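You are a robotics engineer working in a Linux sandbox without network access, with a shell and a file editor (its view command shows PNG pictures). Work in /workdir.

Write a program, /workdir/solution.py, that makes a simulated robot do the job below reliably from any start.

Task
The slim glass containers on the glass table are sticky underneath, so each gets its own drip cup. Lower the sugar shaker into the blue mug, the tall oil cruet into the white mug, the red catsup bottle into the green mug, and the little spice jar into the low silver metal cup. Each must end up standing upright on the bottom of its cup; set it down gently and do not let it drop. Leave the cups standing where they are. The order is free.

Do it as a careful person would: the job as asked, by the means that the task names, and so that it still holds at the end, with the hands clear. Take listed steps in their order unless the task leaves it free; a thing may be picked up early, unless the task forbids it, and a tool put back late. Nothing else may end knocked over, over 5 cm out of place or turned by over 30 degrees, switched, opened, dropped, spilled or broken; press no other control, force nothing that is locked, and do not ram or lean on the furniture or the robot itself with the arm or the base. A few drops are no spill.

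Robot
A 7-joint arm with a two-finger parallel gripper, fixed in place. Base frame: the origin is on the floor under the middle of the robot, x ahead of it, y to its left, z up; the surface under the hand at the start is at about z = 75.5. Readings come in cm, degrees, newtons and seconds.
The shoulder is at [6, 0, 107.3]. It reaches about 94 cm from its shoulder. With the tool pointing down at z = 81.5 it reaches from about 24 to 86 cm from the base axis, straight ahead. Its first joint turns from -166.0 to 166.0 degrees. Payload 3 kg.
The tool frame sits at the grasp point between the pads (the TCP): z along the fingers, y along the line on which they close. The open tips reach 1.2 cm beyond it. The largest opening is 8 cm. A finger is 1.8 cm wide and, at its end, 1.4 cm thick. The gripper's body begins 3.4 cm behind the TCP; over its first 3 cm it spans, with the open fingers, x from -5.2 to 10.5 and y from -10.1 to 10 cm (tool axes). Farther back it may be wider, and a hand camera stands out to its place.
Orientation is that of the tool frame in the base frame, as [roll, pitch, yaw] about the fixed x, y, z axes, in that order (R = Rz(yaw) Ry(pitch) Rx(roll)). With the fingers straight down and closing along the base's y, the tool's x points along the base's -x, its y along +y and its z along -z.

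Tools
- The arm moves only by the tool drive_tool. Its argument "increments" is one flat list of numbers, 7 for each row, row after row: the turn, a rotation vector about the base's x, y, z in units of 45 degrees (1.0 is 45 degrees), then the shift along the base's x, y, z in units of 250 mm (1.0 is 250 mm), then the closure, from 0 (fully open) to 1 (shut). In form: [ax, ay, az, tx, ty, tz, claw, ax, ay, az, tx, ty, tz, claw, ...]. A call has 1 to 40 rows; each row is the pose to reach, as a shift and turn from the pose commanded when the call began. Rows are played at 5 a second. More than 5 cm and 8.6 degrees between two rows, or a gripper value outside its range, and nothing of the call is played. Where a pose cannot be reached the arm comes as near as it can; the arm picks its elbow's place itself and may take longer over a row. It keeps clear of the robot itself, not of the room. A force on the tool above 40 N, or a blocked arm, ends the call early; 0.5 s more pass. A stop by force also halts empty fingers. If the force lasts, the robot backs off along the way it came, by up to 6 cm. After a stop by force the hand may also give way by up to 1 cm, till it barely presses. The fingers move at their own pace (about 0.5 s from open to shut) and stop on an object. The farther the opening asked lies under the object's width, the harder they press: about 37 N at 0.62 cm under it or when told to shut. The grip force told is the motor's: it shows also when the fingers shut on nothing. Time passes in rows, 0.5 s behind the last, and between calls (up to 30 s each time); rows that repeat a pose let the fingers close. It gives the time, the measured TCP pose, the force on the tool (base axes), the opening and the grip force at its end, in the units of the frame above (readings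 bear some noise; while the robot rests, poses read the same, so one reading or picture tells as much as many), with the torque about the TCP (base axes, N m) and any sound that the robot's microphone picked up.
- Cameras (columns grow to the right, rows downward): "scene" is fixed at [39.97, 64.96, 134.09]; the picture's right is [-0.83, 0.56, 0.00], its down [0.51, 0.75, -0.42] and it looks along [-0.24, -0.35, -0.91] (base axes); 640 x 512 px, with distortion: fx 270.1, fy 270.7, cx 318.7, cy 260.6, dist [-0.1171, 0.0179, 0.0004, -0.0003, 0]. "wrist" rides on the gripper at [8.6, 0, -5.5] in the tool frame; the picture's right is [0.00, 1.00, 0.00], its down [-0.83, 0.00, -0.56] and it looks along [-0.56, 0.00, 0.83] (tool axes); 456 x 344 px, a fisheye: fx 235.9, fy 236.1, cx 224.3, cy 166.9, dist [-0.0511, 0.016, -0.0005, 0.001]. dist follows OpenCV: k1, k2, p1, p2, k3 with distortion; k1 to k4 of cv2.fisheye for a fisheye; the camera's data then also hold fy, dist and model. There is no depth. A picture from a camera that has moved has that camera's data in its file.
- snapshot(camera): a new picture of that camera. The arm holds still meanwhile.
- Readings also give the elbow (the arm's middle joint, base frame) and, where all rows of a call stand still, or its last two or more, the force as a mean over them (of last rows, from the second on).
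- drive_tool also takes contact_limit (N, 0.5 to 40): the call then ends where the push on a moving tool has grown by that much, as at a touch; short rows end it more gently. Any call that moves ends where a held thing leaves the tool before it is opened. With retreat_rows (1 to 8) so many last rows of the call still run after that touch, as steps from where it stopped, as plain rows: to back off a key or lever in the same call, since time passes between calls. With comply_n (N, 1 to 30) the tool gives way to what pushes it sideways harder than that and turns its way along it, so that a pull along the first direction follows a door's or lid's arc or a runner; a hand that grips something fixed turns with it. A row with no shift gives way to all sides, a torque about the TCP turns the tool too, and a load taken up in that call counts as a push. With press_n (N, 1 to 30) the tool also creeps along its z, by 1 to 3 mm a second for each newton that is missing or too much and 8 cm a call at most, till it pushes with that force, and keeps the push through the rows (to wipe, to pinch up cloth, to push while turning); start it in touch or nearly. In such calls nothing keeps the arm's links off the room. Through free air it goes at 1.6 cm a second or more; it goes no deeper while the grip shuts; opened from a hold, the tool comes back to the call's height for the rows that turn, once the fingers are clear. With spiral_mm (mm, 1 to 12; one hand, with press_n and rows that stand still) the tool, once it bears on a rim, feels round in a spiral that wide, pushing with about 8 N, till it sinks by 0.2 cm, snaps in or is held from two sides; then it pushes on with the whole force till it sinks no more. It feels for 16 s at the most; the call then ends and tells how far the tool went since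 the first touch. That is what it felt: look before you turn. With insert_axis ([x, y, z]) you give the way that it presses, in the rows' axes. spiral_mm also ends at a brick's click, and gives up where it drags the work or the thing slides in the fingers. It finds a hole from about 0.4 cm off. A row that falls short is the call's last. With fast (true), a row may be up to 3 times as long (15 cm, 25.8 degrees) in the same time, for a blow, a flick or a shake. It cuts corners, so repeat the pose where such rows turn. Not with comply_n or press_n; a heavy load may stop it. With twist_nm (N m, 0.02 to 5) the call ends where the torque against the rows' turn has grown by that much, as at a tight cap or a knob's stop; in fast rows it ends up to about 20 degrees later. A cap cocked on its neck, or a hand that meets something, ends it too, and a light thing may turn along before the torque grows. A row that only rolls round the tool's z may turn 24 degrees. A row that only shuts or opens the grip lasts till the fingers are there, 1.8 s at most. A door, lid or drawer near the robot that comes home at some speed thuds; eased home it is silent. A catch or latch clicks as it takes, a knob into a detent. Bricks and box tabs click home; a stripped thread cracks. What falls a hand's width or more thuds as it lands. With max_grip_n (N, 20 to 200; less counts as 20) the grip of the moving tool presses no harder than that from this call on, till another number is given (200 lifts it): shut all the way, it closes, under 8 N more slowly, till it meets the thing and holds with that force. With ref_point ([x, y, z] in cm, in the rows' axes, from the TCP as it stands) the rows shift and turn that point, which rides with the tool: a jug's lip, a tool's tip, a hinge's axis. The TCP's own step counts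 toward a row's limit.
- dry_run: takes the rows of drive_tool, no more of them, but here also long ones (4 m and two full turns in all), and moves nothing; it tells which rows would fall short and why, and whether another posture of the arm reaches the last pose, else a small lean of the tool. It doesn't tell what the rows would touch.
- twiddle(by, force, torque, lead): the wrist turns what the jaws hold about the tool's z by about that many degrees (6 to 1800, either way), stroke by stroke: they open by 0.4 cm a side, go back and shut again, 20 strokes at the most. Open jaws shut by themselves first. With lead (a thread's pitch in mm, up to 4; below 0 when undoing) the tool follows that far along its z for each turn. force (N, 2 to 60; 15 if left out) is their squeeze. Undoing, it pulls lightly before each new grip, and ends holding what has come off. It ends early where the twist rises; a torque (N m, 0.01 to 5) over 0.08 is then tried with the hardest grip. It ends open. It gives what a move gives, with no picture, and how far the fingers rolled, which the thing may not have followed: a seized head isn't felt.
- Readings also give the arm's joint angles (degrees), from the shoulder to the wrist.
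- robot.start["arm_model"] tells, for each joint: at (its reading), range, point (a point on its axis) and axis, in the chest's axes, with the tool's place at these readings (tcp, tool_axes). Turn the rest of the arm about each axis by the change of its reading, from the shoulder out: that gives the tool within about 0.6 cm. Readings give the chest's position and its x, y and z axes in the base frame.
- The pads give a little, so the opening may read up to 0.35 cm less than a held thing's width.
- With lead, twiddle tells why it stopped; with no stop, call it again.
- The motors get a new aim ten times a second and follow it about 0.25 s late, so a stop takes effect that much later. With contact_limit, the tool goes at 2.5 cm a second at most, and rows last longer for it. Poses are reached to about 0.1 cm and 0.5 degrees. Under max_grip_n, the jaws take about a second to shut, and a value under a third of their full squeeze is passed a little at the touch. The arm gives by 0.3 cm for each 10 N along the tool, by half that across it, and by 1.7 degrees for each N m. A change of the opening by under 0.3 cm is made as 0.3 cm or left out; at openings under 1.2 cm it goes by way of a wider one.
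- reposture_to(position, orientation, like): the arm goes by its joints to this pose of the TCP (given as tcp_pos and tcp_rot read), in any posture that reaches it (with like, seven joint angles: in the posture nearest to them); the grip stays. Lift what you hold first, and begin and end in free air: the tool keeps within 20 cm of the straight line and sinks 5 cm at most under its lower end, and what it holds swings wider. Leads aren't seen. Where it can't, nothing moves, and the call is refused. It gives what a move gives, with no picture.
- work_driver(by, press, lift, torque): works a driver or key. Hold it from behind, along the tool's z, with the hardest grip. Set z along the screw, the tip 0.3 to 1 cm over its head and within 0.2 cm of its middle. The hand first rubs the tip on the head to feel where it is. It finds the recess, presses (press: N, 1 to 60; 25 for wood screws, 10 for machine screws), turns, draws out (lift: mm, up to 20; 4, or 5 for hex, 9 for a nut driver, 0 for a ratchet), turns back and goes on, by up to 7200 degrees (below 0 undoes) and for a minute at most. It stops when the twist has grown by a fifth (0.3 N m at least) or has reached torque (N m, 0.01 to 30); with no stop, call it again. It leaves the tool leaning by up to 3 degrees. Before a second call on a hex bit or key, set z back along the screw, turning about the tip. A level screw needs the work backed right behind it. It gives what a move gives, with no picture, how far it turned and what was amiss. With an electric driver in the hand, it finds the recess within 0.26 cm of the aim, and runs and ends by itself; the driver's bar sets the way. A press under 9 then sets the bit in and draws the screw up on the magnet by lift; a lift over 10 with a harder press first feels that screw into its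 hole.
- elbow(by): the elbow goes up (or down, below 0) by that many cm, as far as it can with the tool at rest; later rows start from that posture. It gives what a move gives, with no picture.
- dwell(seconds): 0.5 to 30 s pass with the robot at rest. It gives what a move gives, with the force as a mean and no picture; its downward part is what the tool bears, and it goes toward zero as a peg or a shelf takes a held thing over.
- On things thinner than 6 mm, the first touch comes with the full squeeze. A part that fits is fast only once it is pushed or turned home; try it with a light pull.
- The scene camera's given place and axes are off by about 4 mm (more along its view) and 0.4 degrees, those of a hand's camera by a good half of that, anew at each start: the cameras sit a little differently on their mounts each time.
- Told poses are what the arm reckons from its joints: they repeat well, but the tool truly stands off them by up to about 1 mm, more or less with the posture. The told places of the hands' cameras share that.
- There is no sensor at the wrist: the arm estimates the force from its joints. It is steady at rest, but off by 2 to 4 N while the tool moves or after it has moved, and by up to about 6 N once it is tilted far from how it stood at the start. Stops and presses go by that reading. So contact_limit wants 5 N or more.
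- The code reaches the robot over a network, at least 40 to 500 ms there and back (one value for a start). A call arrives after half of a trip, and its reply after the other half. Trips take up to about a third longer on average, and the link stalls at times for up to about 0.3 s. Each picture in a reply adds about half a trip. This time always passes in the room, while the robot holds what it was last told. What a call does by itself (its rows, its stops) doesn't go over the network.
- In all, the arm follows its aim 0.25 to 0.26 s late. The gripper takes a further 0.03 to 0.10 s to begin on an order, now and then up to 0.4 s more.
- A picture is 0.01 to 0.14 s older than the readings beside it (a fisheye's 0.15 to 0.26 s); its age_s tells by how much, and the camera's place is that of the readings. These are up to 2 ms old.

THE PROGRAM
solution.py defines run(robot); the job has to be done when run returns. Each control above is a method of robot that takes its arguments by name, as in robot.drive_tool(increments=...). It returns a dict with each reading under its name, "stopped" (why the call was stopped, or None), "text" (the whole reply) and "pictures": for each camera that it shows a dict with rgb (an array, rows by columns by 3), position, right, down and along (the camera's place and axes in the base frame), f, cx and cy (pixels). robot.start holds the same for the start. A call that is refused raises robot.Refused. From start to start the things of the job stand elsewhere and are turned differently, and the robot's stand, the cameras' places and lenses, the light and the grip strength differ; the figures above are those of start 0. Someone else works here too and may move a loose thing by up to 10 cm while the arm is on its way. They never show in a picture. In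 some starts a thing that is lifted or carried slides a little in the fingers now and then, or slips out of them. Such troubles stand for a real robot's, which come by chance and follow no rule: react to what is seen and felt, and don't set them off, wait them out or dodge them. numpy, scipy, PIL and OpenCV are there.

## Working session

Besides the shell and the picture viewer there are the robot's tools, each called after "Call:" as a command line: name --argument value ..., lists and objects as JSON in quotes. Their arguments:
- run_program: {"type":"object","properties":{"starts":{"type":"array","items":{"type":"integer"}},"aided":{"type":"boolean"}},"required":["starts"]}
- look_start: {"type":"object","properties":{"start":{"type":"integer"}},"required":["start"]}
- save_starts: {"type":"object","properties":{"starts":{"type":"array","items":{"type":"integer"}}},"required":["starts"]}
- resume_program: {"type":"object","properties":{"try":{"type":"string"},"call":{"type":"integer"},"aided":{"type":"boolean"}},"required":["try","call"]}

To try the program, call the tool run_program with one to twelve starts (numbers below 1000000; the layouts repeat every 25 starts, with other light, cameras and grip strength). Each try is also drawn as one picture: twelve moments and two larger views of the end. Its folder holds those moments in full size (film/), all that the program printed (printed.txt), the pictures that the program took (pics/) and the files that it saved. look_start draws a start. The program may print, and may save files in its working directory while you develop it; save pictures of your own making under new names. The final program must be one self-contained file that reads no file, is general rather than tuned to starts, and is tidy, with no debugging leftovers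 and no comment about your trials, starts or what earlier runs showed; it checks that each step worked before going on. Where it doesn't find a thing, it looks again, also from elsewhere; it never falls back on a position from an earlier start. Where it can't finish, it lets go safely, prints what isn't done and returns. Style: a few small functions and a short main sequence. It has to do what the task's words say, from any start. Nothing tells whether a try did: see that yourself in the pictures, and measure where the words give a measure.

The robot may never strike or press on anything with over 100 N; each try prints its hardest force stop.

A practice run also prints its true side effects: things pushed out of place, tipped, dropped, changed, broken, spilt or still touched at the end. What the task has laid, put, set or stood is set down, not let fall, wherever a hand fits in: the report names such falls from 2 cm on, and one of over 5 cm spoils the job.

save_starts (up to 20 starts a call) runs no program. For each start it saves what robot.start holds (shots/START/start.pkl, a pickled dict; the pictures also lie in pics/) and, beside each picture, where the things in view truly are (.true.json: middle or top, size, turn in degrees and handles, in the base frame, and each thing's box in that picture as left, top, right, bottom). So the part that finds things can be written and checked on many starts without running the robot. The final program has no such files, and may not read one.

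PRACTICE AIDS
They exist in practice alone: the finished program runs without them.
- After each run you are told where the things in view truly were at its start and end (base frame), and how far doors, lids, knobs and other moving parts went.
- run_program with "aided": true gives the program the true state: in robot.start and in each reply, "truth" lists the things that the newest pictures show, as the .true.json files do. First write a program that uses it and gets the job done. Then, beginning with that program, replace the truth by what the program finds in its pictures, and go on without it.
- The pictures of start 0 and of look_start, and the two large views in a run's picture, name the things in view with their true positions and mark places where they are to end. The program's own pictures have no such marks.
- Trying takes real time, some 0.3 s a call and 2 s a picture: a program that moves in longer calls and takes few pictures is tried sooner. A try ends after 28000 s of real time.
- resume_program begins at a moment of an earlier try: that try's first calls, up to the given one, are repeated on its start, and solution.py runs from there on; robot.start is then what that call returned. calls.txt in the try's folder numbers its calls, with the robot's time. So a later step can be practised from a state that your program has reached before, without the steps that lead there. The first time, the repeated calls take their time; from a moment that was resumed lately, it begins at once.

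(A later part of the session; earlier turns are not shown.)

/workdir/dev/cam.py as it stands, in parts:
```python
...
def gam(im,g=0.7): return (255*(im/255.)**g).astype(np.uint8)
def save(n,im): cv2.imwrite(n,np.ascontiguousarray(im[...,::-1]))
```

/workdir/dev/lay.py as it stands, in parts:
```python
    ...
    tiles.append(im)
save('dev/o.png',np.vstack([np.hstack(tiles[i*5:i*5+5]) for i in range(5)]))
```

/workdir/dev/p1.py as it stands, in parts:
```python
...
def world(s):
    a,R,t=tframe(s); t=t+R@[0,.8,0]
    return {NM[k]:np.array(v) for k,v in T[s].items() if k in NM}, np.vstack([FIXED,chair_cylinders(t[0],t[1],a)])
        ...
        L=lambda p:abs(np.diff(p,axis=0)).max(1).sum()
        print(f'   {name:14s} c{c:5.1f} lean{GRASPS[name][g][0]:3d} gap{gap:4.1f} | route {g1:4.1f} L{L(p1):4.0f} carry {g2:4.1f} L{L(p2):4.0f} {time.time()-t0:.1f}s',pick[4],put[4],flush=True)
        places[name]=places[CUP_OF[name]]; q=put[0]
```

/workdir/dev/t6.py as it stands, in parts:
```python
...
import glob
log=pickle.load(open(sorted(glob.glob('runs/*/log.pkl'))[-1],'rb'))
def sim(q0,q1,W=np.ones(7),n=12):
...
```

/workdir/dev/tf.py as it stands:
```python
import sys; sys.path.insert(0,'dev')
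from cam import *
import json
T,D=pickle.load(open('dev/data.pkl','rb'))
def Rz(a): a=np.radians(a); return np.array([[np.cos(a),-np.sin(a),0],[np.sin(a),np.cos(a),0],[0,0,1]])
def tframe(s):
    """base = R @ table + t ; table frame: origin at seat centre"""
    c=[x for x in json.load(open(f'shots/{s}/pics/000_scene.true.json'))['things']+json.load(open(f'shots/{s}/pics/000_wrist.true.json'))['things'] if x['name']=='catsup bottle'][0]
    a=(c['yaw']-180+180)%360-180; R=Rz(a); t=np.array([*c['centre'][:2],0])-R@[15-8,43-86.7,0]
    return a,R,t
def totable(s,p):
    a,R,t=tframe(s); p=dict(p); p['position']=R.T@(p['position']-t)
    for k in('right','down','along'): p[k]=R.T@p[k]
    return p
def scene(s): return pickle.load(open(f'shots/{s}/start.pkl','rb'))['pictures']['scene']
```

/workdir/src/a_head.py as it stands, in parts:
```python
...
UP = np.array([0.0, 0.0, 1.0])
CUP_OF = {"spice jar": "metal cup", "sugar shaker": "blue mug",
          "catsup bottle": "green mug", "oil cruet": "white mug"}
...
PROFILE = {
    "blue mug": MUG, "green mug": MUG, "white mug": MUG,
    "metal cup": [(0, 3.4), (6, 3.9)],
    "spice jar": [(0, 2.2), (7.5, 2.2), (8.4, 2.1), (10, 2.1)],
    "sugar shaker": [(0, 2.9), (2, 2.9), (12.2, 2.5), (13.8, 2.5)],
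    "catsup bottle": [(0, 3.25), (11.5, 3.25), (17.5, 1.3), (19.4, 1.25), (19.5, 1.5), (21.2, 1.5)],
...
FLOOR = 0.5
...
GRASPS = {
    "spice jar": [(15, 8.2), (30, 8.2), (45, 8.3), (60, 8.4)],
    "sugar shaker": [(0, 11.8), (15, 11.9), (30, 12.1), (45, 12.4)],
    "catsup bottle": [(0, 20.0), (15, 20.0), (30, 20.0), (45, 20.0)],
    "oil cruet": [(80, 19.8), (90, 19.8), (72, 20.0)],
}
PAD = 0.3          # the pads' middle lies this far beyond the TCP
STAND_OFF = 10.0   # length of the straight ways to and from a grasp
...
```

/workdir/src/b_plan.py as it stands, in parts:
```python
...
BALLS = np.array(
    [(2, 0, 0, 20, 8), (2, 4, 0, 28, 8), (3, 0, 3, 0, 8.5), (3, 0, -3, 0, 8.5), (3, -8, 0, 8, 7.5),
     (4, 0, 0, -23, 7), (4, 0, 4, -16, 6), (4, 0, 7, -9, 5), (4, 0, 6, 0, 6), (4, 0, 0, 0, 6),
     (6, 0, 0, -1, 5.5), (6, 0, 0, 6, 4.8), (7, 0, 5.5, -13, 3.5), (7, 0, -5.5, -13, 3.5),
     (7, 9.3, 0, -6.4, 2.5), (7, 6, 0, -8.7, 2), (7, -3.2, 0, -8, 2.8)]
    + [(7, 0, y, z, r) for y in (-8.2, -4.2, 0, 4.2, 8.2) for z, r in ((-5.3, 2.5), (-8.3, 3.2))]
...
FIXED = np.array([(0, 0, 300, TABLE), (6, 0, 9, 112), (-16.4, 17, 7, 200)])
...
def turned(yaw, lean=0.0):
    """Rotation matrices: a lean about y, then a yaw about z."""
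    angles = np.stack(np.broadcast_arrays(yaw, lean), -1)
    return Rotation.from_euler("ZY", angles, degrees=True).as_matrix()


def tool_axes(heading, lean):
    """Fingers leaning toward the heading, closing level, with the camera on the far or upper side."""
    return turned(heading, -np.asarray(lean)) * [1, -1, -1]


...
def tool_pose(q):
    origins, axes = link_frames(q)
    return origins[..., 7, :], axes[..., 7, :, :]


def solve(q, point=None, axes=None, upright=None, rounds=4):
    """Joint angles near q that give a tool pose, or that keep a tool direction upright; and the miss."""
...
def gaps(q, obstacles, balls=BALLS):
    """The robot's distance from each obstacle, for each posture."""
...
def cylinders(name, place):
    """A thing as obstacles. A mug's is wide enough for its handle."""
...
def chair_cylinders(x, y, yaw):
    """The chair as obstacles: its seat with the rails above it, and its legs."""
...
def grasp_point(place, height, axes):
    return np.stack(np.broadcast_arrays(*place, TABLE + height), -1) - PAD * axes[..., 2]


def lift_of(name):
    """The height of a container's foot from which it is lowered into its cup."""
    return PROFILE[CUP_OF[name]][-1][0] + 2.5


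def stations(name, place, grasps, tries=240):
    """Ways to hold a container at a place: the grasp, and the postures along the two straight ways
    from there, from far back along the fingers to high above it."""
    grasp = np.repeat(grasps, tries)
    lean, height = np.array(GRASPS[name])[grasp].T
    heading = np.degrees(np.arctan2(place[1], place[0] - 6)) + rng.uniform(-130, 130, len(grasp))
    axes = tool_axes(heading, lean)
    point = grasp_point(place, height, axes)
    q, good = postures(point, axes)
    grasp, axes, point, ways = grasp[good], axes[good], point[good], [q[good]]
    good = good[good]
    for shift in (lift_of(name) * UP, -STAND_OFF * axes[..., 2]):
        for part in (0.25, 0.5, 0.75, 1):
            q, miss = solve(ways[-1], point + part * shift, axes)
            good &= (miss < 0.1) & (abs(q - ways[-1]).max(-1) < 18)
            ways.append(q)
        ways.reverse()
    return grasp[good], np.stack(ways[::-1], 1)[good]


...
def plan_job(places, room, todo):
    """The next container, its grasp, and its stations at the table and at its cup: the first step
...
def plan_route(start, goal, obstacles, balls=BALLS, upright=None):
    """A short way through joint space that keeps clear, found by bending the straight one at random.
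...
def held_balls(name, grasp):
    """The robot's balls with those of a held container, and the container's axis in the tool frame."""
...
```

```bash
cd /workdir; sed -i 's/np.stack(ways\[::-1\], 1)/np.stack(ways, 1)/' src/b_plan.py; sed -i "s/pick\[4\],put\[4\],flush/flush/" dev/p1.py
export OMP_NUM_THREADS=1; (timeout 560 python dev/p1.py $(seq 0 12) > /tmp/a.txt 2>&1 &  timeout 560 python dev/p1.py $(seq 13 24) > /tmp/b.txt 2>&1; wait); cat /tmp/a.txt /tmp/b.txt | awk '/^[0-9]/{printf "\n%s:",$1;next}{gsub(/ +/," ");gsub(/route|carry|sugar|spice|oil|bottle|\|/,""); sub(/ [0-9.]+s$/,""); gsub(/ +/," "); printf "%s;",$0}'
```

```text
0: jar c 4.5 lean 30 gap 0.9 4.7 L 74 1.8 L 256; cruet c 1.6 lean 80 gap 2.1 2.0 L 212 1.5 L 183; shaker c 0.4 lean 0 gap 3.9 1.9 L 208 1.3 L 47; catsup c 0.7 lean 0 gap 3.4 5.0 L 32 0.9 L 82;
1: jar c 2.4 lean 45 gap 1.8 4.7 L 64 1.8 L 289; cruet c 0.6 lean 80 gap 4.0 1.9 L 306 1.5 L 65; shaker c 0.7 lean 15 gap 3.4 5.2 L 96 1.3 L 49; catsup c 0.4 lean 0 gap 4.0 5.9 L 76 1.0 L 48;
2: cruet c 0.7 lean 80 gap 3.2 4.7 L 132 1.5 L 61; shaker c 0.6 lean 15 gap 3.6 5.2 L 218 1.3 L 42; catsup c 0.5 lean 0 gap 4.0 5.7 L 68 0.9 L 60; jar c 1.9 lean 15 gap 1.8 6.8 L 63 1.8 L 179;
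3: catsup c 0.9 lean 45 gap 3.9 4.4 L 50 0.9 L 46; cruet c 0.4 lean 80 gap 3.8 5.6 L 174 1.5 L 59; jar c 1.8 lean 30 gap 2.2 3.5 L 178 2.0 L 113; shaker c 0.4 lean 0 gap 3.9 3.5 L 34 1.3 L 56;
4: catsup c 0.8 lean 0 gap 2.7 4.7 L 38 0.9 L 75; jar c 6.5 lean 30 gap 0.3 4.1 L 89 0.4 L 205; cruet c 0.5 lean 80 gap 4.0 1.9 L 229 1.5 L 72; shaker c 0.6 lean 0 gap 3.3 5.3 L 132 1.3 L 51;
5: jar c 4.0 lean 45 gap 1.0 4.7 L 79 1.7 L 317; shaker c 0.7 lean 0 gap 3.1 3.1 L 279 1.3 L 57; cruet c 0.5 lean 80 gap 3.8 4.0 L 198 1.5 L 48; catsup c 0.4 lean 0 gap 4.0 4.3 L 171 0.9 L 61;
6: shaker c 0.5 lean 0 gap 4.0 4.7 L 35 1.3 L 49; cruet c 0.3 lean 80 gap 4.0 5.8 L 115 1.5 L 53; jar c 2.9 lean 30 gap 1.8 1.9 L 220 1.9 L 294; catsup c 0.4 lean 0 gap 4.0 2.0 L 214 0.9 L 110;
7: catsup c 1.1 lean 45 gap 2.8 4.7 L 67 0.9 L 47; jar c 1.7 lean 30 gap 2.1 1.9 L 236 1.8 L 281; cruet c 0.3 lean 80 gap 4.0 1.9 L 278 1.5 L 38; shaker c 0.6 lean 0 gap 3.5 5.3 L 117 1.3 L 56;
8: catsup c 0.9 lean 45 gap 3.9 4.7 L 55 0.9 L 73; jar c 1.3 lean 30 gap 2.6 4.8 L 124 1.9 L 253; cruet c 0.4 lean 80 gap 4.0 1.9 L 285 1.5 L 83; shaker c 0.5 lean 0 gap 4.0 5.2 L 197 1.3 L 56;
9: catsup c 0.9 lean 45 gap 3.9 4.7 L 176 0.9 L 49; jar c 2.7 lean 60 gap 1.8 4.5 L 171 1.9 L 340; shaker c 1.5 lean 30 gap 2.5 2.1 L 185 1.3 L 109; cruet c 0.3 lean 80 gap 4.0 4.3 L 129 1.5 L 72;
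10: shaker c 0.8 lean 30 gap 3.9 4.7 L 159 1.3 L 59; cruet c 0.6 lean 80 gap 3.5 4.0 L 47 1.5 L 85; catsup c 0.4 lean 0 gap 4.0 5.6 L 173 0.9 L 56; jar c 1.7 lean 15 gap 1.9 5.8 L 180 2.0 L 161;
11: shaker c 0.5 lean 0 gap 4.0 4.7 L 35 1.3 L 59; catsup c 0.9 lean 30 gap 3.1 5.1 L 40 0.9 L 45; cruet c 0.4 lean 80 gap 4.0 5.0 L 121 1.5 L 41; jar c 2.0 lean 15 gap 2.1 1.9 L 208 1.8 L 312;
12: shaker c 0.7 lean 30 gap 4.0 4.7 L 126 1.3 L 46; cruet c 0.4 lean 80 gap 4.0 4.8 L 66 1.5 L 42; catsup c 0.6 lean 0 gap 3.1 4.4 L 118 0.9 L 121; jar c 2.5 lean 45 gap 1.8 1.9 L 223 1.9 L 273;
13: shaker c 1.0 lean 0 gap 2.9 4.1 L 36 1.3 L 67; catsup c 0.4 lean 0 gap 4.0 4.0 L 166 0.9 L 58; jar c 1.6 lean 15 gap 1.9 5.0 L 47 2.0 L 120; cruet c 0.4 lean 80 gap 4.0 4.2 L 108 1.5 L 47;
14: catsup c 0.9 lean 45 gap 3.8 4.7 L 53 0.9 L 51; jar c 5.0 lean 60 gap 0.8 2.9 L 108 1.8 L 327; cruet c 0.4 lean 80 gap 3.8 1.8 L 206 1.5 L 61; shaker c 1.2 lean 15 gap 2.6 5.4 L 184 1.3 L 77;
15: catsup c 0.4 lean 0 gap 4.0 4.7 L 69 0.9 L 45; jar c 1.9 lean 30 gap 1.8 6.0 L 111 1.9 L 271; cruet c 0.5 lean 80 gap 3.9 2.1 L 228 1.5 L 47; shaker c 0.4 lean 0 gap 4.0 4.1 L 160 1.3 L 89;
16: catsup c 0.4 lean 0 gap 4.0 4.7 L 29 0.9 L 58; jar c 1.9 lean 15 gap 1.8 5.9 L 183 2.0 L 179; cruet c 0.8 lean 80 gap 2.7 1.8 L 258 1.5 L 56; shaker c 0.7 lean 0 gap 3.4 4.0 L 167 1.3 L 61;
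17: jar c 3.8 lean 60 gap 1.1 3.9 L 123 1.9 L 259; shaker c 1.8 lean 30 gap 1.9 1.8 L 325 1.3 L 121; cruet c 0.4 lean 80 gap 4.0 3.3 L 184 1.5 L 59; catsup c 0.4 lean 0 gap 4.0 5.2 L 109 0.9 L 76;
18: catsup c 0.9 lean 45 gap 3.7 4.7 L 52 0.9 L 39; jar c 1.8 lean 30 gap 2.3 5.0 L 95 1.9 L 190; cruet c 0.4 lean 80 gap 4.0 1.9 L 274 1.5 L 45; shaker c 0.4 lean 0 gap 4.0 5.4 L 224 1.3 L 51;
19: shaker c 0.6 lean 0 gap 4.0 4.7 L 34 1.3 L 60; catsup c 0.4 lean 0 gap 3.9 4.4 L 103 0.9 L 48; jar c 1.8 lean 30 gap 2.1 5.4 L 86 1.9 L 228; cruet c 0.4 lean 80 gap 4.0 1.9 L 241 1.5 L 62;
20: jar c 6.3 lean 45 gap 0.4 3.7 L 67 1.9 L 304; shaker c 1.7 lean 45 gap 2.7 2.0 L 189 1.3 L 251; cruet c 0.5 lean 80 gap 4.0 1.9 L 246 1.5 L 47; catsup c 0.5 lean 0 gap 3.8 4.2 L 231 0.9 L 55;
21: shaker c 0.5 lean 0 gap 4.0 4.7 L 44 1.3 L 58; cruet c 0.4 lean 80 gap 4.0 5.0 L 119 1.5 L 59; catsup c 0.5 lean 15 gap 3.9 5.1 L 203 0.9 L 47; jar c 2.0 lean 15 gap 2.0 1.8 L 316 1.9 L 312;
22: catsup c 0.9 lean 45 gap 3.9 4.7 L 47 0.9 L 46; jar c 2.1 lean 45 gap 2.0 5.6 L 40 1.9 L 293; shaker c 0.8 lean 15 gap 3.5 2.0 L 237 1.3 L 62; cruet c 0.3 lean 80 gap 4.0 5.1 L 172 1.5 L 51;
23: jar c 3.3 lean 15 gap 1.3 3.1 L 72 1.3 L 270; shaker c 0.6 lean 0 gap 4.0 1.6 L 234 1.3 L 71; catsup c 0.6 lean 0 gap 3.3 5.2 L 57 0.9 L 93; cruet c 0.4 lean 80 gap 4.0 3.8 L 82 1.5 L 48;
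24: jar c 2.6 lean 30 gap 1.8 2.4 L 148 1.9 L 239; cruet c 0.4 lean 80 gap 4.0 2.4 L 191 1.5 L 44; catsup c 0.4 lean 0 gap 4.0 4.2 L 139 0.9 L 89; shaker c 0.5 lean 15 gap 4.0 4.2 L 81 1.3 L 48;
```

```bash
cd /workdir; cat > src/c_arm.py <<'E'


# ---------------------------------------------------------------- moving

class Setback(Exception):
    """A step did not go as planned."""


class Arm:
    def __init__(self, robot):
        self.robot, self.state, self.claw = robot, robot.start, 0.0

    q = property(lambda self: np.array(self.state["joint angles"], float))
    point = property(lambda self: np.array(self.state["tcp_pos"], float))
    axes = property(lambda self: Rotation.from_euler("xyz", self.state["tcp_rot"], degrees=True).as_matrix())

    def line(self, point, axes=None, stride=3.0, **options):
        """Drive the tool straight to a pose. False if something stopped it."""
        turn = Rotation.from_matrix((self.axes if axes is None else axes) @ self.axes.T).as_rotvec(degrees=True)
        shift = point - self.point
        rows = min(int(max(np.linalg.norm(shift) / stride, np.linalg.norm(turn) / 6)) + 1, 40)
        steps = [[*(turn * k / 45), *(shift * k / 25), self.claw] for k in np.arange(1, rows + 1) / rows]
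        self.state = self.robot.drive_tool(increments=np.ravel(steps).tolist(), **options)
        return not self.state["stopped"]

    def grip(self, claw):
        self.claw = claw
        self.state = self.robot.drive_tool(increments=[0, 0, 0, 0, 0, 0, claw] * 3)

    def hop(self, q):
        """Go to a nearby posture."""
        point, axes = tool_pose(q)
        angles = Rotation.from_matrix(axes).as_euler("xyz", degrees=True)
        try:
            self.state = self.robot.reposture_to(position=point.tolist(), orientation=angles.tolist(), like=q.tolist())
        except self.robot.Refused as e:
            print("DBG refused", self.q, q, e)
            self.line(point, axes)
        if self.state["stopped"]:
            raise Setback(f"the arm was stopped: {self.state['stopped']}")
        if abs(self.q - q).max() > 6: print("DBG posture off", self.q - q, q)

    def travel(self, goal, obstacles, balls=BALLS, upright=None):
        """Go to a posture by a free way, in short hops."""
        path, gap = plan_route(self.q, goal, obstacles, balls, upright)
        print("DBG route gap %.1f" % gap, "len %.0f" % abs(np.diff(path, axis=0)).max(1).sum())
        if gap < -0.5:
            raise Setback("there is no free way")
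        last = 0
        for i in range(1, len(path)):
            ahead = path[last:i + 2]
            bent = abs(ahead - np.linspace(ahead[0], ahead[-1], len(ahead))).max() > 1.5
            if i == len(path) - 1 or bent or abs(ahead[-1] - ahead[0]).max() > 30:
                self.hop(path[i])
                last = i
E
cat > src/x_aided.py <<'E'

import pickle
np.set_printoptions(precision=2, suppress=True, linewidth=200)
LOG = []
class World:
    def __init__(self, arm):
        self.arm = arm; self.places = {}; self.truth = {}
        t = [x for x in arm.robot.start['truth'] if x['name'] == 'catsup bottle'][0]
        a = (t['yaw'] % 360) - 180; o = np.array([*t['centre'][:2], 0]) - turned(a) @ [7, -44.5, 0]
        self.room = np.vstack([FIXED, chair_cylinders(o[0], o[1], a)])
        self.start = arm.robot.start['truth']
        self.places = dict(PLACES[int(np.argmin([np.hypot(*(p['catsup bottle'] - t['centre'][:2])) + sum(min(np.hypot(*(v - x.get('top', x.get('centre'))[:2])) for v in p.values()) for x in self.start) for p in PLACES]))])
    def note(self, truth):
        for t in truth:
            n = t['name']; xy = np.array(t.get('top', t.get('centre'))[:2])
            if n == 'grounds cup': n = 'metal cup'
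            if n == 'mug':
                if 'top' not in t: continue
                n = min(['blue mug', 'green mug', 'white mug'], key=lambda m: np.hypot(*(self.places[m] - xy)))
            if n == 'metal cup' and 'top' not in t: continue
            if n in PROFILE:
                if n != self.held and np.hypot(*(self.places[n] - xy)) > 0.4: print('EVENT moved', n, self.places[n], xy, 't', self.arm.state['t'], t)
                self.places[n] = xy; self.truth[n] = t
    held = None
    def look(self, tag):
        r = self.arm.robot.snapshot(camera='wrist'); self.note(r['truth'])
        LOG.append(dict(tag=tag, pic=r['pictures']['wrist'], truth=r['truth'], places=dict(self.places), q=self.arm.q, point=self.arm.point, axes=self.arm.axes, opening=self.arm.state['opening'], held=self.held))
    def obstacles(self, skip=()):
        return np.vstack([self.room] + [cylinders(n, p) for n, p in self.places.items() if n not in skip])

def survey(arm, w):
    arm.line(arm.point * [1, 1, 0] + 128 * UP)
    for az, r, lean, flip in [(90, 34, 3, 1), (60, 34, 3, 1), (30, 34, 3, 1), (0, 34, 3, 1), (10, 64, 20, 0), (45, 64, 20, 0), (80, 64, 20, 0)]:
        axes = tool_axes(az, lean) * ([-1, -1, 1] if flip else 1)
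        p = turned(az) @ [r, 0, 128] + [6, 0, 0]
        q, miss = solve(np.array([az, -30, 0, 110, 0, 80, 0 if flip else -180.]), p, axes, rounds=20)
        arm.travel(q, np.vstack([FIXED, (66, 60, 50, 123)]))
        w.look('survey')

def rd(arm): s = arm.state; return f"t {s['t']} p {s['tcp_pos']} f {s['ft_force']} o {s['opening']} g {s['finger_force']} {s['stopped'] or ''}"
def held_err(arm, w, name, g):
    t = w.truth[name]; lean, h = GRASPS[name][g]
    return f"d {np.array(t['centre'][:2]) - (arm.point + PAD * arm.axes[:, 2])[:2]} slid {arm.point[2] + PAD * arm.axes[2, 2] - h - t['foot_top_z'][0]:.2f} tilt {t['tilt']}"

def move_one(arm, w, todo):
    name, g, pick, put, gap = plan_job(w.places, w.room, todo)[0][1]
    cup = CUP_OF[name]; lean, h = GRASPS[name][g]; print('==', name, 'lean', lean, 'gap %.1f' % gap)
    was = w.places[name]
    arm.travel(pick[0], w.obstacles()); w.look('back ' + name)
    axes = tool_pose(pick[4])[1]
    if np.hypot(*(w.places[name] - was)) > 1.5: return
    ok = arm.line(grasp_point(w.places[name], h, axes) - 5 * axes[:, 2], axes); w.look('near ' + name)
    if np.hypot(*(w.places[name] - was)) > 1.5:
        arm.line(arm.point - 5 * axes[:, 2]); return
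    ok = arm.line(grasp_point(w.places[name], h, axes), axes, stride=0.5, contact_limit=8); print(' at', rd(arm))
    w.look('at ' + name)
    if np.hypot(*(w.places[name] - was)) > 1.5:
        arm.line(arm.point - 10 * axes[:, 2]); return
    arm.grip(1); print(' grip', rd(arm)); w.held = name
    arm.line(arm.point + lift_of(name) * UP, stride=1.5); w.look('lifted ' + name); print(' lift', rd(arm), held_err(arm, w, name, g))
    if arm.state['opening'] < 1: raise RuntimeError('lost')
    balls, upright = held_balls(name, g)
    for _ in range(3):
        was = w.places[cup]
        hover, axes = tool_pose(put[-1])
        ahead = -axes[:, 0] * [1, 1, 0] * 0 + np.cross(UP, axes[:, 1]); side = axes[:, 1]
        offs = [-a * ahead + b * side for a, b in ([(4, 0), (0, 0)] if lean < 10 else [(8, 0), (4, 6), (4, -6), (0, 0)] if lean < 70 else [(14, 9), (14, -9), (8, 12), (8, -12), (14, 0), (0, 0)])]
        for o in offs:
            q, miss = solve(put[-1], hover + o, axes, rounds=10)
            if miss < 0.2 and gaps(q, w.obstacles([name]), balls).min() > 0.7: break
        arm.travel(q, w.obstacles([name]), balls, upright); w.look('vantage ' + name); print(' vant', rd(arm), held_err(arm, w, name, g))
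        if arm.state['opening'] < 1: raise RuntimeError('lost')
        if np.hypot(*(w.places[cup] - was)) > 1.5:
            gs, ways = stations(name, w.places[cup], [g], 600)
            c = np.exp(2 - gaps(ways, w.obstacles([name, cup])).min((1, 2), initial=4)) + np.linalg.norm(ways[:, -1] - arm.q, axis=1) / 250
            put = ways[c.argmin()]; continue
        break
    arm.travel(put[-1], w.obstacles([name]), balls, upright)
    goal = grasp_point(w.places[cup], h + FLOOR, axes)
    arm.line(goal + (lift_of(name) - 1.5) * UP, axes); w.look('hover ' + name); print(' hover', rd(arm), held_err(arm, w, name, g))
    goal = grasp_point(w.places[cup], h + FLOOR, axes)
    for dz, stride in ((lift_of(name) - 4.5, 0.2), (1.2, 0.5), (-1.5, 0.12)):
        ok = arm.line(goal + dz * UP, axes, stride=stride, contact_limit=6.5)
        if not ok: break
    print(' down', 'dz %.2f' % (arm.point - goal)[2], rd(arm)); w.look('down ' + name); print('    ', held_err(arm, w, name, g))
    arm.grip(0)
    arm.line(arm.point - STAND_OFF * axes[:, 2], stride=1.5); w.look('placed ' + name); w.held = None
    print(' placed', w.places[name] - w.places[cup], w.truth[name]['tilt'], w.truth[name]['foot_top_z'], arm.state['stopped'])
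    todo.remove(name)

def run(robot):
    arm = Arm(robot); w = World(arm); todo = list(CUP_OF)
    try:
        survey(arm, w)
        for _ in range(8):
            if todo: move_one(arm, w, todo)
    except (Setback, RuntimeError) as e:
        print('FAILED', e, arm.state['text']); w.look('fail'); print(robot.snapshot(camera='scene')['truth'])
    pickle.dump(LOG, open('log.pkl', 'wb'))
    print(('.' * 99 + '\n') * 0, 'todo', todo)
E
python - <<'E'
import sys; sys.path.insert(0,'dev')
from p1 import *
open('src/x_places.py','w').write('\nPLACES=[{k:np.array(v) for k,v in p.items()} for p in '+repr([{k:[round(float(x),2) for x in v] for k,v in world(s)[0].items()} for s in range(25)])+']\n')
import pickle
print(pickle.load(open('shots/0/start.pkl','rb')).keys()); print(open('shots/0/pics/000_scene.true.json').read()[:1500])
E
cat src/a_head.py src/b_plan.py src/c_arm.py src/x_places.py src/x_aided.py > solution.py
```

```text
dict_keys(['stopped', 'text', 't', 'tcp_pos', 'tcp_rot', 'ft_force', 'torque', 'opening', 'finger_force', 'joint angles', 'elbow', 'chest position', 'chest axes', 'pictures', 'arm_model'])
{"time_s": 0.0, "things": [{"name": "sugar shaker", "centre": [56.0, 30.2, 82.2], "size": [5.8, 5.8, 13.5], "yaw": 116.0, "tilt": 0, "foot_top_z": [75.5, 89.0], "box": [139, 259, 188, 301]}, {"name": "spice jar", "centre": [14.3, 49.7, 80.5], "size": [4.5, 4.3, 10.0], "yaw": 22.0, "tilt": 0, "foot_top_z": [75.5, 85.5], "box": [361, 230, 388, 268]}, {"name": "grounds cup", "top": [46.5, 73.9, 75.9], "size": [4.4, 4.4], "yaw": 72.0}, {"name": "oil cruet", "centre": [38.3, 45.3, 86.5], "size": [5.6, 5.3, 22.0], "yaw": -105.0, "tilt": 0, "foot_top_z": [75.5, 97.5], "box": [245, 259, 285, 312]}, {"name": "mug", "top": [59.9, 70.4, 76.1], "size": [5.1, 5.1], "yaw":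 -93.0}, {"name": "catsup bottle", "centre": [25.0, 48.0, 86.1], "size": [6.6, 6.6, 21.2], "yaw": -180.0, "tilt": 0, "foot_top_z": [75.5, 96.7], "box": [314, 222, 349, 291]}, {"name": "mug", "top": [45.1, 61.8, 76.1], "size": [5.1, 5.1], "yaw": -91.0}, {"name": "cruet stopper", "centre": [38.3, 45.3, 100.8], "size": [3.0, 3.0, 6.5], "yaw": -105.0, "tilt": 0, "foot_top_z": [97.5, 104.0], "box": [236, 234, 262, 268]}, {"name": "shaker cap", "centre": [56.0, 30.2, 88.5], "size": [5.0, 4.9, 1.6], "yaw": 116.0, "tilt": 0, "foot_top_z": [87.7, 89.3], "box": [131, 254, 159, 281]}, {"name": "mug", "centre": [45.1, 60.2, 80.3], "size": [11.3, 7.8, 9.5], "yaw": -91.0, "tilt": 0, "foot_top_z": [75.5, 85.0], "box": [255, 349, 307, 411]}, {"name": "mug", "centre": [56.0, 44.0, 80.3], "size": [11.3, 7.8, 9.5], "yaw": -175.0, "tilt": 0,
```

Call:
run_program --starts '[16,10]' --aided true

```text
start 16: the program ran to its end; ended at 250 s after 175 calls; force stops 0; side effects: mug tipped; syrup on the floor; mug was pushed out of place; picture: runs/012_start16/film.png
truly, at the start (base frame, cm): sugar shaker middle [43.2, 27.6, 82.2], turned 149.0 degrees; spice jar middle [11.9, 39.6, 80.5], turned -173.0 degrees; grounds cup top [48.1, 71.2, 75.9], turned -49.0 degrees; oil cruet middle [39.6, 36.5, 86.5], turned -66.0 degrees; mug top [34.4, 54.9, 76.1], turned 9.0 degrees; catsup bottle middle [20.0, 43.0, 86.1], turned 180.0 degrees; mug top [23.0, 54.7, 76.1], turned -153.0 degrees; cruet stopper middle [39.6, 36.5, 100.8], turned -66.0 degrees; shaker cap middle [43.2, 27.6, 88.5], turned 149.0 degrees
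truly, at the end (base frame, cm): sugar shaker middle [53.6, 51.0, 82.8], turned 156.0 degrees; spice jar middle [48.2, 71.3, 80.9], turned -134.0 degrees; grounds cup top [48.1, 71.2, 75.9], turned -49.0 degrees; oil cruet middle [34.5, 54.9, 87.1], turned -49.0 degrees; catsup bottle middle [-38.5, 5.6, 3.2], turned -40.0 degrees; mug top [20.0, 46.7, 79.4], turned 145.0 degrees; shaker cap middle [53.6, 51.0, 89.1], turned 156.0 degrees; mug middle [52.6, 52.2, 80.3], turned 133.0 degrees; cruet stopper middle [34.5, 54.9, 101.4], turned -49.0 degrees; mug middle [36.0, 55.1, 80.3], turned 9.0 degrees; tin cup middle [48.1, 71.2, 78.5], turned -49.0 degrees; quilted mat middle [81.0, 56.9, 75.7], its own corners [[65.5, 78.2, 75.8], [67.1, 36.0, 75.7], [95.7, 36.1, 75.0], [94.1, 78.2, 75.7]], 100% lying open; shopping list middle [71.0, 29.0, 75.6], its own corners [[76.2, 34.3, 75.5], [63.9, 31.0, 75.5], [65.9, 23.7, 75.5], [78.1, 26.9, 75.5]], 100% lying open; mug middle [16.5, 44.1, 78.6], turned 145.0 degrees
5   0.05   0.03  -0.26] [  47.57    0.75   12.76  108.95   -8.45   57.27 -148.44]
 vant t 123.0 p [44.83, 63.73, 92.46] f [1.1, -1.1, -1.4] o 4.45 g 28.9  d [0.04 0.1 ] slid -0.03 tilt 0
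DBG route gap 1.0 len 190
 hover t 139.9 p [47.97, 71.06, 91.53] f [1.1, -0.2, -0.9] o 4.45 g 28.7  d [0.1  0.07] slid 0.04 tilt 0
 down dz -0.08 t 149.6 p [48.12, 71.13, 84.41] f [0.4, 0.2, 2.2] o 4.45 g 28.9 stopped in row 17: the force on the tool changed by as much as was asked; the commanded pose now lies on the row's line, as far along as the tool got
     d [0.05 0.1 ] slid 0.02 tilt 0
 placed [0.1 0.1] 0 [75.9, 85.9] None
== oil cruet lean 80 gap 4.0
DBG route gap 2.3 len 190
 at t 173.4 p [39.36, 36.44, 95.32] f [-0.2, -1.6, -1.5] o 7.96 g 0.1 
 grip t 175.1 p [39.35, 36.44, 95.31] f [-0.6, -0.9, -1.2] o 2.67 g 28.9 
 lift t 177.4 p [39.32, 36.47, 107.38] f [2.4, -1.4, -5.9] o 2.67 g 28.7  d [-0.01  0.01] slid -0.07 tilt 0
DBG route gap 2.5 len 75
 vant t 184.3 p [24.52, 41.21, 107.31] f [1.3, -1.2, -5.0] o 2.67 g 29.1  d [ 0.01 -0.02] slid -0.04 tilt 0
DBG route gap 1.5 len 77
DBG posture off [ 8.14  0.2  -8.1   0.04 -0.06  0.01 -0.03] [  45.86   -1.9    47.1   123.26 -103.74   49.39  -56.17]
 hover t 192.9 p [34.22, 54.77, 106.36] f [1.1, -0.5, -3.8] o 2.67 g 29.2  d [0.01 0.02] slid 0.01 tilt 0
 down dz 0.09 t 203.0 p [34.14, 54.75, 95.94] f [2.0, -1.4, -1.3] o 2.67 g 29.1 stopped in row 12: the force on the tool changed by as much as was asked; the commanded pose now lies on the row's line, as far along as the tool got
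     d [0.09 0.04] slid -0.01 tilt 0
 placed [0.1 0. ] 0 [76.1, 98.1] None
== sugar shaker lean 0 gap 3.4
DBG route gap 5.3 len 141
 at t 220.8 p [43.14, 27.64, 87.52] f [0.4, -0.4, 2.8] o 8.0 g 0.0 
 grip t 222.2 p [43.14, 27.61, 87.52] f [-0.2, -0.3, 2.6] o 5.35 g 28.8 
 lift t 224.6 p [43.2, 27.64, 99.48] f [1.0, -0.1, -2.8] o 5.35 g 28.7  d [-0.    0.06] slid -0.12 tilt 0
DBG route gap 1.3 len 51
 vant t 230.4 p [50.11, 49.16, 99.6] f [1.4, -1.6, -1.8] o 5.35 g 28.6  d [-0.01 -0.06] slid 0.00 tilt 1
DBG route gap 1.3 len 55
 hover t 236.6 p [53.61, 51.08, 98.52] f [0.7, 0.8, -0.9] o 5.35 g 29.0  d [-0.01  0.02] slid -0.08 tilt 0
 down dz 0.05 t 246.8 p [53.63, 51.04, 88.15] f [0.5, -0.4, -0.2] o 5.35 g 29.1 stopped in row 14: the force on the tool changed by as much as was asked; the commanded pose now lies on the row's line, as far along as the tool got
     d [-0.03 -0.04] slid -0.05 tilt 0
 placed [ 0.  -0.1] 0 [76.1, 89.6] None
 todo []

start 10: the program ran to its end; ended at 4 s after 3 calls; force stops 0; side effects: none; picture: runs/012_start10/film.png
truly, at the start (base frame, cm): sugar shaker middle [27.4, 33.5, 82.2], turned 147.0 degrees; spice jar middle [3.6, 46.7, 80.5], turned 40.0 degrees; grounds cup top [40.5, 71.3, 75.9], turned 22.0 degrees; oil cruet middle [16.5, 34.0, 86.5], turned -3.0 degrees; mug top [33.9, 48.2, 76.1], turned -130.0 degrees; catsup bottle middle [15.0, 43.0, 86.1], turned 180.0 degrees; mug top [19.4, 54.7, 76.1], turned 151.0 degrees; cruet stopper middle [16.5, 34.0, 100.8], turned -3.0 degrees; mug middle [18.1, 55.5, 80.3], turned 151.0 degrees
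truly, at the end (base frame, cm): sugar shaker middle [27.4, 33.5, 82.2], turned 147.0 degrees; spice jar middle [3.6, 46.7, 80.5], turned 40.0 degrees; grounds cup top [40.5, 71.3, 75.9], turned 22.0 degrees; oil cruet middle [16.5, 34.0, 86.5], turned -3.0 degrees; catsup bottle middle [15.0, 43.0, 86.1], turned 180.0 degrees; mug top [19.4, 54.7, 76.1], turned 151.0 degrees; cruet stopper middle [16.5, 34.0, 100.8], turned -3.0 degrees
DBG route gap -1.2 len 123
FAILED there is no free way t: 3.4
tcp_pos: [-13.38, 46.61, 124.26]
tcp_rot: [-179.9, 0.0, -180.0]
ft_force: [1.2, 0.8, 1.4]
torque: [-0.15, 0.07, -0.08]
opening: 8.01
finger_force: 0.1
joint angles: [140.9, -10.9, -25.3, 104.3, -4.6, 85.7, 116.3]
elbow: [7.2, 3.59, 139.69]
out of reach, approached as far as the arm can: row 6 (row 6: the arm would meet the robot's body; short by 0.9 cm and 0.0 degrees)
joints allow a turn about the tool's z of: [0.0, -330.0]
chest position: [0.0, -0.02, 107.31]
chest axes: [[1.0, 0.0, 0.0], [0.0, 1.0, 0.0], [0.0, 0.0, 1.0]]
[{'name': 'sugar shaker', 'centre': [27.4, 33.5, 82.2], 'size': [5.8, 5.8, 13.5], 'yaw': 147.0, 'tilt': 0, 'foot_top_z': [75.5, 89.0]}, {'name': 'spice jar', 'centre': [3.6, 46.7, 80.5], 'size': [4.5, 4.3, 10.0], 'yaw': 40.0, 'tilt': 0, 'foot_top_z': [75.5, 85.5]}, {'name': 'grounds cup', 'top': [40.5, 71.3, 75.9], 'size': [4.4, 4.4], 'yaw': 22.0}, {'name': 'oil cruet', 'centre': [16.5, 34.0, 86.5], 'size': [5.6, 5.3, 22.0], 'yaw': -3.0, 'tilt': 0, 'foot_top_z': [75.5, 97.5]}, {'name': 'catsup bottle', 'centre': [15.0, 43.0, 86.1], 'size': [6.6, 6.6, 21.2], 'yaw': 180.0, 'tilt': 0, 'foot_top_z': [75.5, 96.7]}, {'name': 'mug', 'top': [19.4, 54.7, 76.1], 'size': [5.1, 5.1], 'yaw': 151.0}, {'name': 'cruet stopper', 'centre': [16.5, 34.0, 100.8], 'size': [3.0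, 3.0, 6.5], 'yaw': -3.0, 'tilt': 0, 'foot_top_z': [97.5, 104.0]}]
 todo ['spice jar', 'sugar shaker', 'catsup bottle', 'oil cruet']
```

```bash
cd /workdir; head -50 runs/012_start16/printed.txt | cut -c1-260
```

```text
DBG route gap 3.4 len 94
DBG route gap 3.1 len 141
DBG route gap 3.4 len 115
DBG route gap 1.1 len 100
DBG route gap 0.9 len 179
DBG route gap 3.5 len 33
DBG posture off [-14.5    0.01  14.98   0.19  -1.09  -0.19   0.62] [  41.9     2.89   -0.18   90.41   -0.01   66.69 -180.02]
DBG posture off [-16.    -0.09  16.5    0.27  -1.2   -0.19   0.8 ] [  45.      2.89    0.     90.43    0.     66.69 -180.  ]
DBG route gap 3.5 len 51
DBG posture off [-9.08 -0.17  8.94 -0.07  0.08  0.17  0.06] [  44.78   -0.93   14.86   88.07    2.22   64.33 -175.46]
DBG posture off [-18.69  -0.24  18.26   0.01   1.     0.11  -0.59] [  58.19   -1.66    9.74   87.69   -4.1    61.09 -178.01]
DBG posture off [-13.7    0.11  14.1   -0.03  -0.9   -0.09   0.3 ] [  80.      2.89    0.     90.43    0.     66.69 -180.  ]
== catsup bottle lean 0 gap 4.0
DBG route gap 5.4 len 47
 at t 70.2 p [20.02, 43.03, 95.82] f [-0.3, -1.0, 2.8] o 8.0 g 0.1 
 grip t 71.9 p [20.03, 43.03, 95.82] f [0.7, -0.7, 0.8] o 2.62 g 29.1 
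 lift t 74.2 p [19.99, 42.97, 107.87] f [0.7, 0.0, -8.2] o 2.6 g 28.7  d [0.01 0.03] slid 0.07 tilt 0
DBG route gap 0.9 len 48
 vant t 80.6 p [19.34, 52.89, 107.78] f [0.0, 0.1, -5.7] o 2.6 g 29.3  d [0.06 0.01] slid 0.08 tilt 0
DBG route gap 0.9 len 58
DBG posture off [-7.35  0.06  7.19 -0.16  0.13  0.3   0.15] [  82.05   -1.96    2.11  100.06    0.07   81.9  -134.65]
DBG posture off [-7.18 -0.18  7.29  0.31 -0.05 -0.33 -0.02] [  69.28   -0.42   -6.69  105.99   -0.05   74.43 -123.48]
 hover t 88.6 p [23.05, 54.72, 106.79] f [0.6, -0.9, -5.5] o 2.58 g 29.3  d [ 0.05 -0.02] slid 0.09 tilt 0
 down dz 8.98 t 91.5 p [22.97, 54.7, 105.28] f [0.4, -1.4, -2.9] o 2.58 g 29.1 stopped in row 11: the force on the tool changed by as much as was asked; the commanded pose now lies on the row's line, as far along as the tool got
     d [0.13 0.1 ] slid 0.08 tilt 1
EVENT moved spice jar [11.9 39.6] [11.5 38.8] t 95.7 {'name': 'spice jar', 'centre': [11.5, 38.8, 80.5], 'size': [4.5, 4.3, 10.0], 'yaw': -170.0, 'tilt': 0, 'foot_top_z': [75.5, 85.5]}
EVENT moved green mug [23.  54.7] [20.  46.7] t 95.7 {'name': 'mug', 'top': [20.0, 46.7, 79.4], 'size': [5.1, 5.1], 'yaw': 145.0}
 placed [-58.5 -41.1] 90 [-1.3, 7.7] None
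== spice jar lean 15 gap 1.8
DBG route gap 5.0 len 58
 at t 105.2 p [11.41, 38.7, 83.99] f [-0.7, -0.9, 1.3] o 8.0 g 0.2 
 grip t 106.9 p [11.41, 38.7, 83.99] f [-0.5, -0.7, 0.7] o 4.45 g 28.9 
 lift t 108.7 p [11.35, 38.67, 92.48] f [0.3, -0.4, -2.6] o 4.45 g 29.1  d [0.08 0.09] slid -0.01 tilt 0
DBG route gap 0.9 len 158
DBG posture off [ 10.13   0.05 -10.06  -0.05   0.05   0.03  -0.26] [  47.57    0.75   12.76  108.95   -8.45   57.27 -148.44]
 vant t 123.0 p [44.83, 63.73, 92.46] f [1.1, -1.1, -1.4] o 4.45 g 28.9  d [0.04 0.1 ] slid -0.03 tilt 0
DBG route gap 1.0 len 190
 hover t 139.9 p [47.97, 71.06, 91.53] f [1.1, -0.2, -0.9] o 4.45 g 28.7  d [0.1  0.07] slid 0.04 tilt 0
 down dz -0.08 t 149.6 p [48.12, 71.13, 84.41] f [0.4, 0.2, 2.2] o 4.45 g 28.9 stopped in row 17: the force on the tool changed by as much as was asked; the commanded pose now lies on the row's line, as far along as the tool got
     d [0.05 0.1 ] slid 0.02 tilt 0
 placed [0.1 0.1] 0 [75.9, 85.9] None
== oil cruet lean 80 gap 4.0
DBG route gap 2.3 len 190
 at t 173.4 p [39.36, 36.44, 95.32] f [-0.2, -1.6, -1.5] o 7.96 g 0.1 
 grip t 175.1 p [39.35, 36.44, 95.31] f [-0.6, -0.9, -1.2] o 2.67 g 28.9 
 lift t 177.4 p [39.32, 36.47, 107.38] f [2.4, -1.4, -5.9] o 2.67 g 28.7  d [-0.01  0.01] slid -0.07 tilt 0
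DBG route gap 2.5 len 75
 vant t 184.3 p [24.52, 41.21, 107.31] f [1.3, -1.2, -5.0] o 2.67 g 29.1  d [ 0.01 -0.02] slid -0.04 tilt 0
DBG route gap 1.5 len 77
DBG posture off [ 8.14  0.2  -8.1   0.04 -0.06  0.01 -0.03] [  45.86   -1.9    47.1   123.26 -103.74   49.39  -56.17]
```

View /workdir/runs/012_start16/film.png

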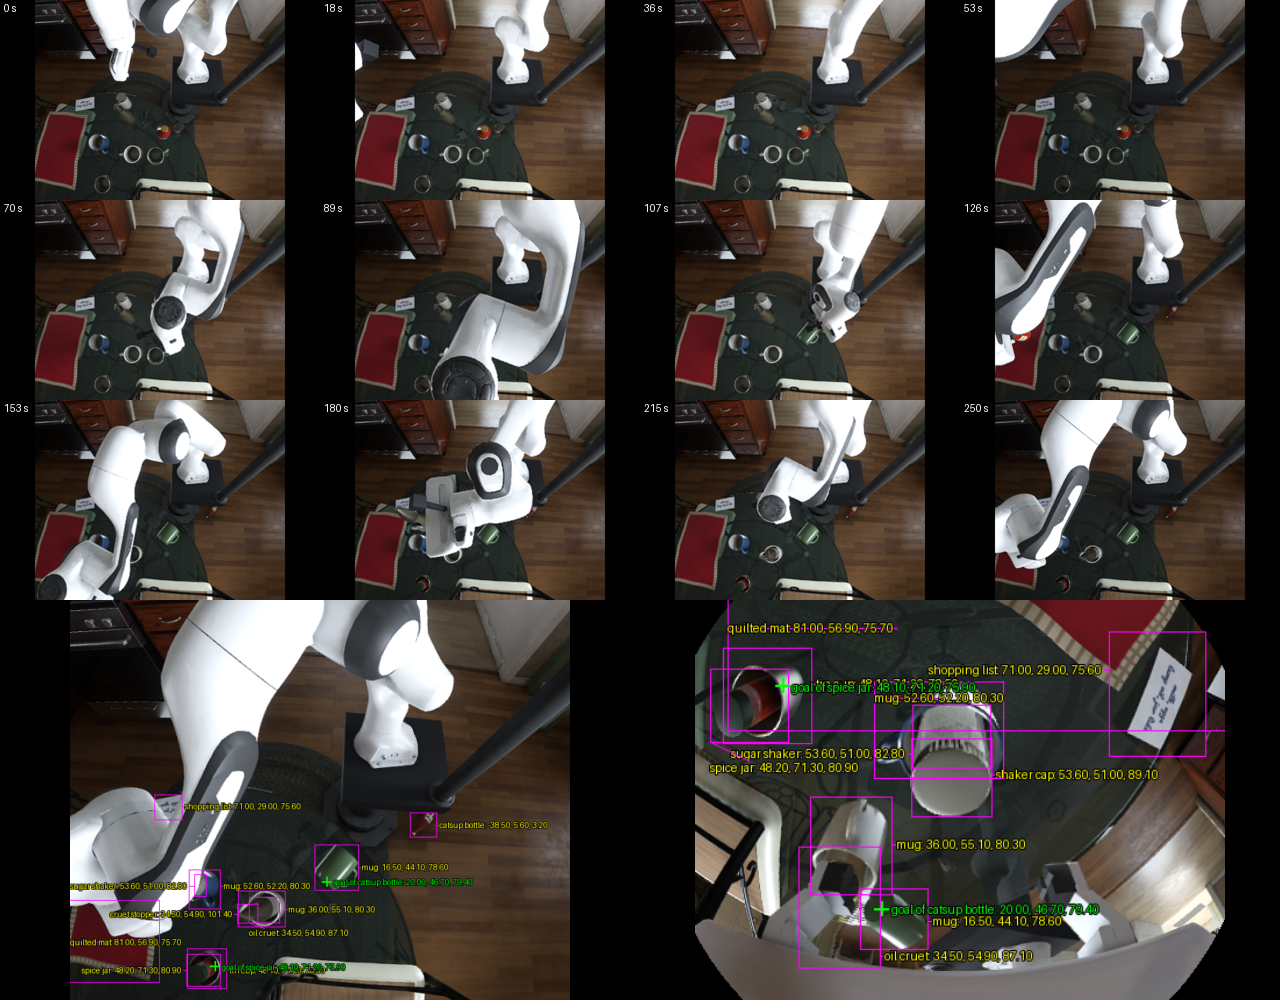

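```bash
cd /workdir; cat > dev/sh.py <<'E'
import sys,pickle; sys.path.insert(0,'dev')
from cam import *
L=pickle.load(open(sys.argv[1]+'/log.pkl','rb'))
sel=[l for l in L if any(k in l['tag'] for k in sys.argv[2].split(','))]
ims=[]
for l in sel:
    im=gam(l['pic']['rgb']).copy(); cv2.putText(im,l['tag'],(60,338),0,.55,(255,0,255),2); ims.append(im)
n=int(sys.argv[3]) if len(sys.argv)>3 else 4
while len(ims)%n: ims.append(ims[0]*0)
save('dev/o.png',np.vstack([np.hstack(ims[i:i+n]) for i in range(0,len(ims),n)]))
E
python dev/sh.py runs/012_start16 catsup,jar,cruet,shaker 4; python - <<'E'
import pickle,numpy as np
np.set_printoptions(precision=4,suppress=True)
for l in pickle.load(open('runs/012_start16/log.pkl','rb')):
    if 'catsup' in l['tag']: print(l['tag'],l['point'],l['axes'][:,2],[t for t in l['truth'] if 'catsup' in t['name']])
E
ls -la --time-style=full-iso runs/012_start16 runs/012_start10 | head -30; cat runs/012_start16/calls.txt | sed -n 45,62p | cut -c1-200
```

```text
back catsup bottle [ 20.05  42.95 105.8 ] [-0.0016 -0.0007 -1.    ] [{'name': 'catsup bottle', 'centre': [20.0, 43.0, 86.1], 'size': [6.6, 6.6, 21.2], 'yaw': 180.0, 'tilt': 0, 'foot_top_z': [75.5, 96.7]}]
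near catsup bottle [ 19.95  43.06 100.77] [-0.0008 -0.0023 -1.    ] [{'name': 'catsup bottle', 'centre': [20.0, 43.0, 86.1], 'size': [6.6, 6.6, 21.2], 'yaw': 180.0, 'tilt': 0, 'foot_top_z': [75.5, 96.7]}]
at catsup bottle [20.02 43.03 95.82] [-0.0008 -0.0023 -1.    ] [{'name': 'catsup bottle', 'centre': [20.0, 43.0, 86.1], 'size': [6.6, 6.6, 21.2], 'yaw': 180.0, 'tilt': 0, 'foot_top_z': [75.5, 96.7]}]
lifted catsup bottle [ 19.99  42.97 107.87] [-0.0006  0.0055 -1.    ] [{'name': 'catsup bottle', 'centre': [20.0, 43.0, 98.1], 'size': [6.6, 6.6, 21.2], 'yaw': -180.0, 'tilt': 0, 'foot_top_z': [87.5, 108.8]}]
vantage catsup bottle [ 19.34  52.89 107.78] [-0.     -0.0039 -1.    ] [{'name': 'catsup bottle', 'centre': [19.4, 52.9, 98.1], 'size': [6.6, 6.6, 21.2], 'yaw': -178.0, 'tilt': 0, 'foot_top_z': [87.4, 108.7]}]
hover catsup bottle [ 23.05  54.72 106.79] [-0.0008 -0.0023 -1.    ] [{'name': 'catsup bottle', 'centre': [23.1, 54.7, 97.1], 'size': [6.6, 6.6, 21.2], 'yaw': -177.0, 'tilt': 0, 'foot_top_z': [86.4, 107.7]}]
down catsup bottle [ 22.97  54.7  105.28] [ 0.0039  0.0039 -1.    ] [{'name': 'catsup bottle', 'centre': [23.1, 54.8, 95.6], 'size': [6.6, 6.6, 21.2], 'yaw': -177.0, 'tilt': 1, 'foot_top_z': [84.9, 106.2]}]
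placed catsup bottle [ 22.98  54.75 115.21] [ 0.0047  0.0062 -1.    ] [{'name': 'catsup bottle', 'centre': [-38.5, 5.6, 3.2], 'size': [6.6, 6.6, 21.2], 'yaw': -40.0, 'tilt': 90, 'foot_top_z': [-1.3, 7.7]}]
runs/012_start10:
total 1424
drwxr-xr-x  4 agent agent   4096 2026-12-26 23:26:50.406109263 +0000 .
drwxr-xr-x 38 agent agent   4096 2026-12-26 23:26:23.822110457 +0000 ..
-rw-r--r--  1 agent agent     53 1970-01-01 00:00:00.000000000 +0000 calls.txt
drwxr-xr-x  2 agent agent   4096 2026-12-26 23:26:50.390109264 +0000 film
-rw-r--r--  1 agent agent 928547 1970-01-01 00:00:00.000000000 +0000 film.png
-rw-r--r--  1 agent agent 472859 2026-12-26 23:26:35.463673458 +0000 log.pkl
drwxr-xr-x  2 agent agent   4096 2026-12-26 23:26:35.414669436 +0000 pics
-rw-r--r--  1 agent agent   1490 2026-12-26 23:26:35.463673458 +0000 printed.txt
-rw-r--r--  1 agent agent  27200 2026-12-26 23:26:23.190110485 +0000 solution.py

runs/012_start16:
total 19476
drwxr-xr-x  4 agent agent     4096 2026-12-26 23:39:44.162074514 +0000 .
drwxr-xr-x 38 agent agent     4096 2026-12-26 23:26:23.822110457 +0000 ..
-rw-r--r--  1 agent agent     3958 1970-01-01 00:00:00.000000000 +0000 calls.txt
drwxr-xr-x  2 agent agent     4096 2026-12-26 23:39:44.102074517 +0000 film
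-rw-r--r--  1 agent agent  1415705 1970-01-01 00:00:00.000000000 +0000 film.png
-rw-r--r--  1 agent agent 18466566 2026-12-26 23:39:18.854075651 +0000 log.pkl
drwxr-xr-x  2 agent agent     4096 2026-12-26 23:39:18.803505860 +0000 pics
-rw-r--r--  1 agent agent     5080 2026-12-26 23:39:18.854075651 +0000 printed.txt
-rw-r--r--  1 agent agent    27200 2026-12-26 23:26:23.829979506 +0000 solution.py
45 65.0 s reposture_to
46 66.3 s reposture_to
47 66.4 s snapshot
48 67.5 s drive_tool
49 67.6 s snapshot
50 70.2 s drive_tool
51 70.2 s snapshot
52 71.9 s drive_tool
53 74.2 s drive_tool
54 74.3 s snapshot
55 76.9 s reposture_to
56 77.9 s reposture_to
57 78.8 s reposture_to
58 80.6 s reposture_to
59 80.6 s snapshot
60 83.1 s reposture_to
61 85.0 s reposture_to
62 86.1 s reposture_to
```

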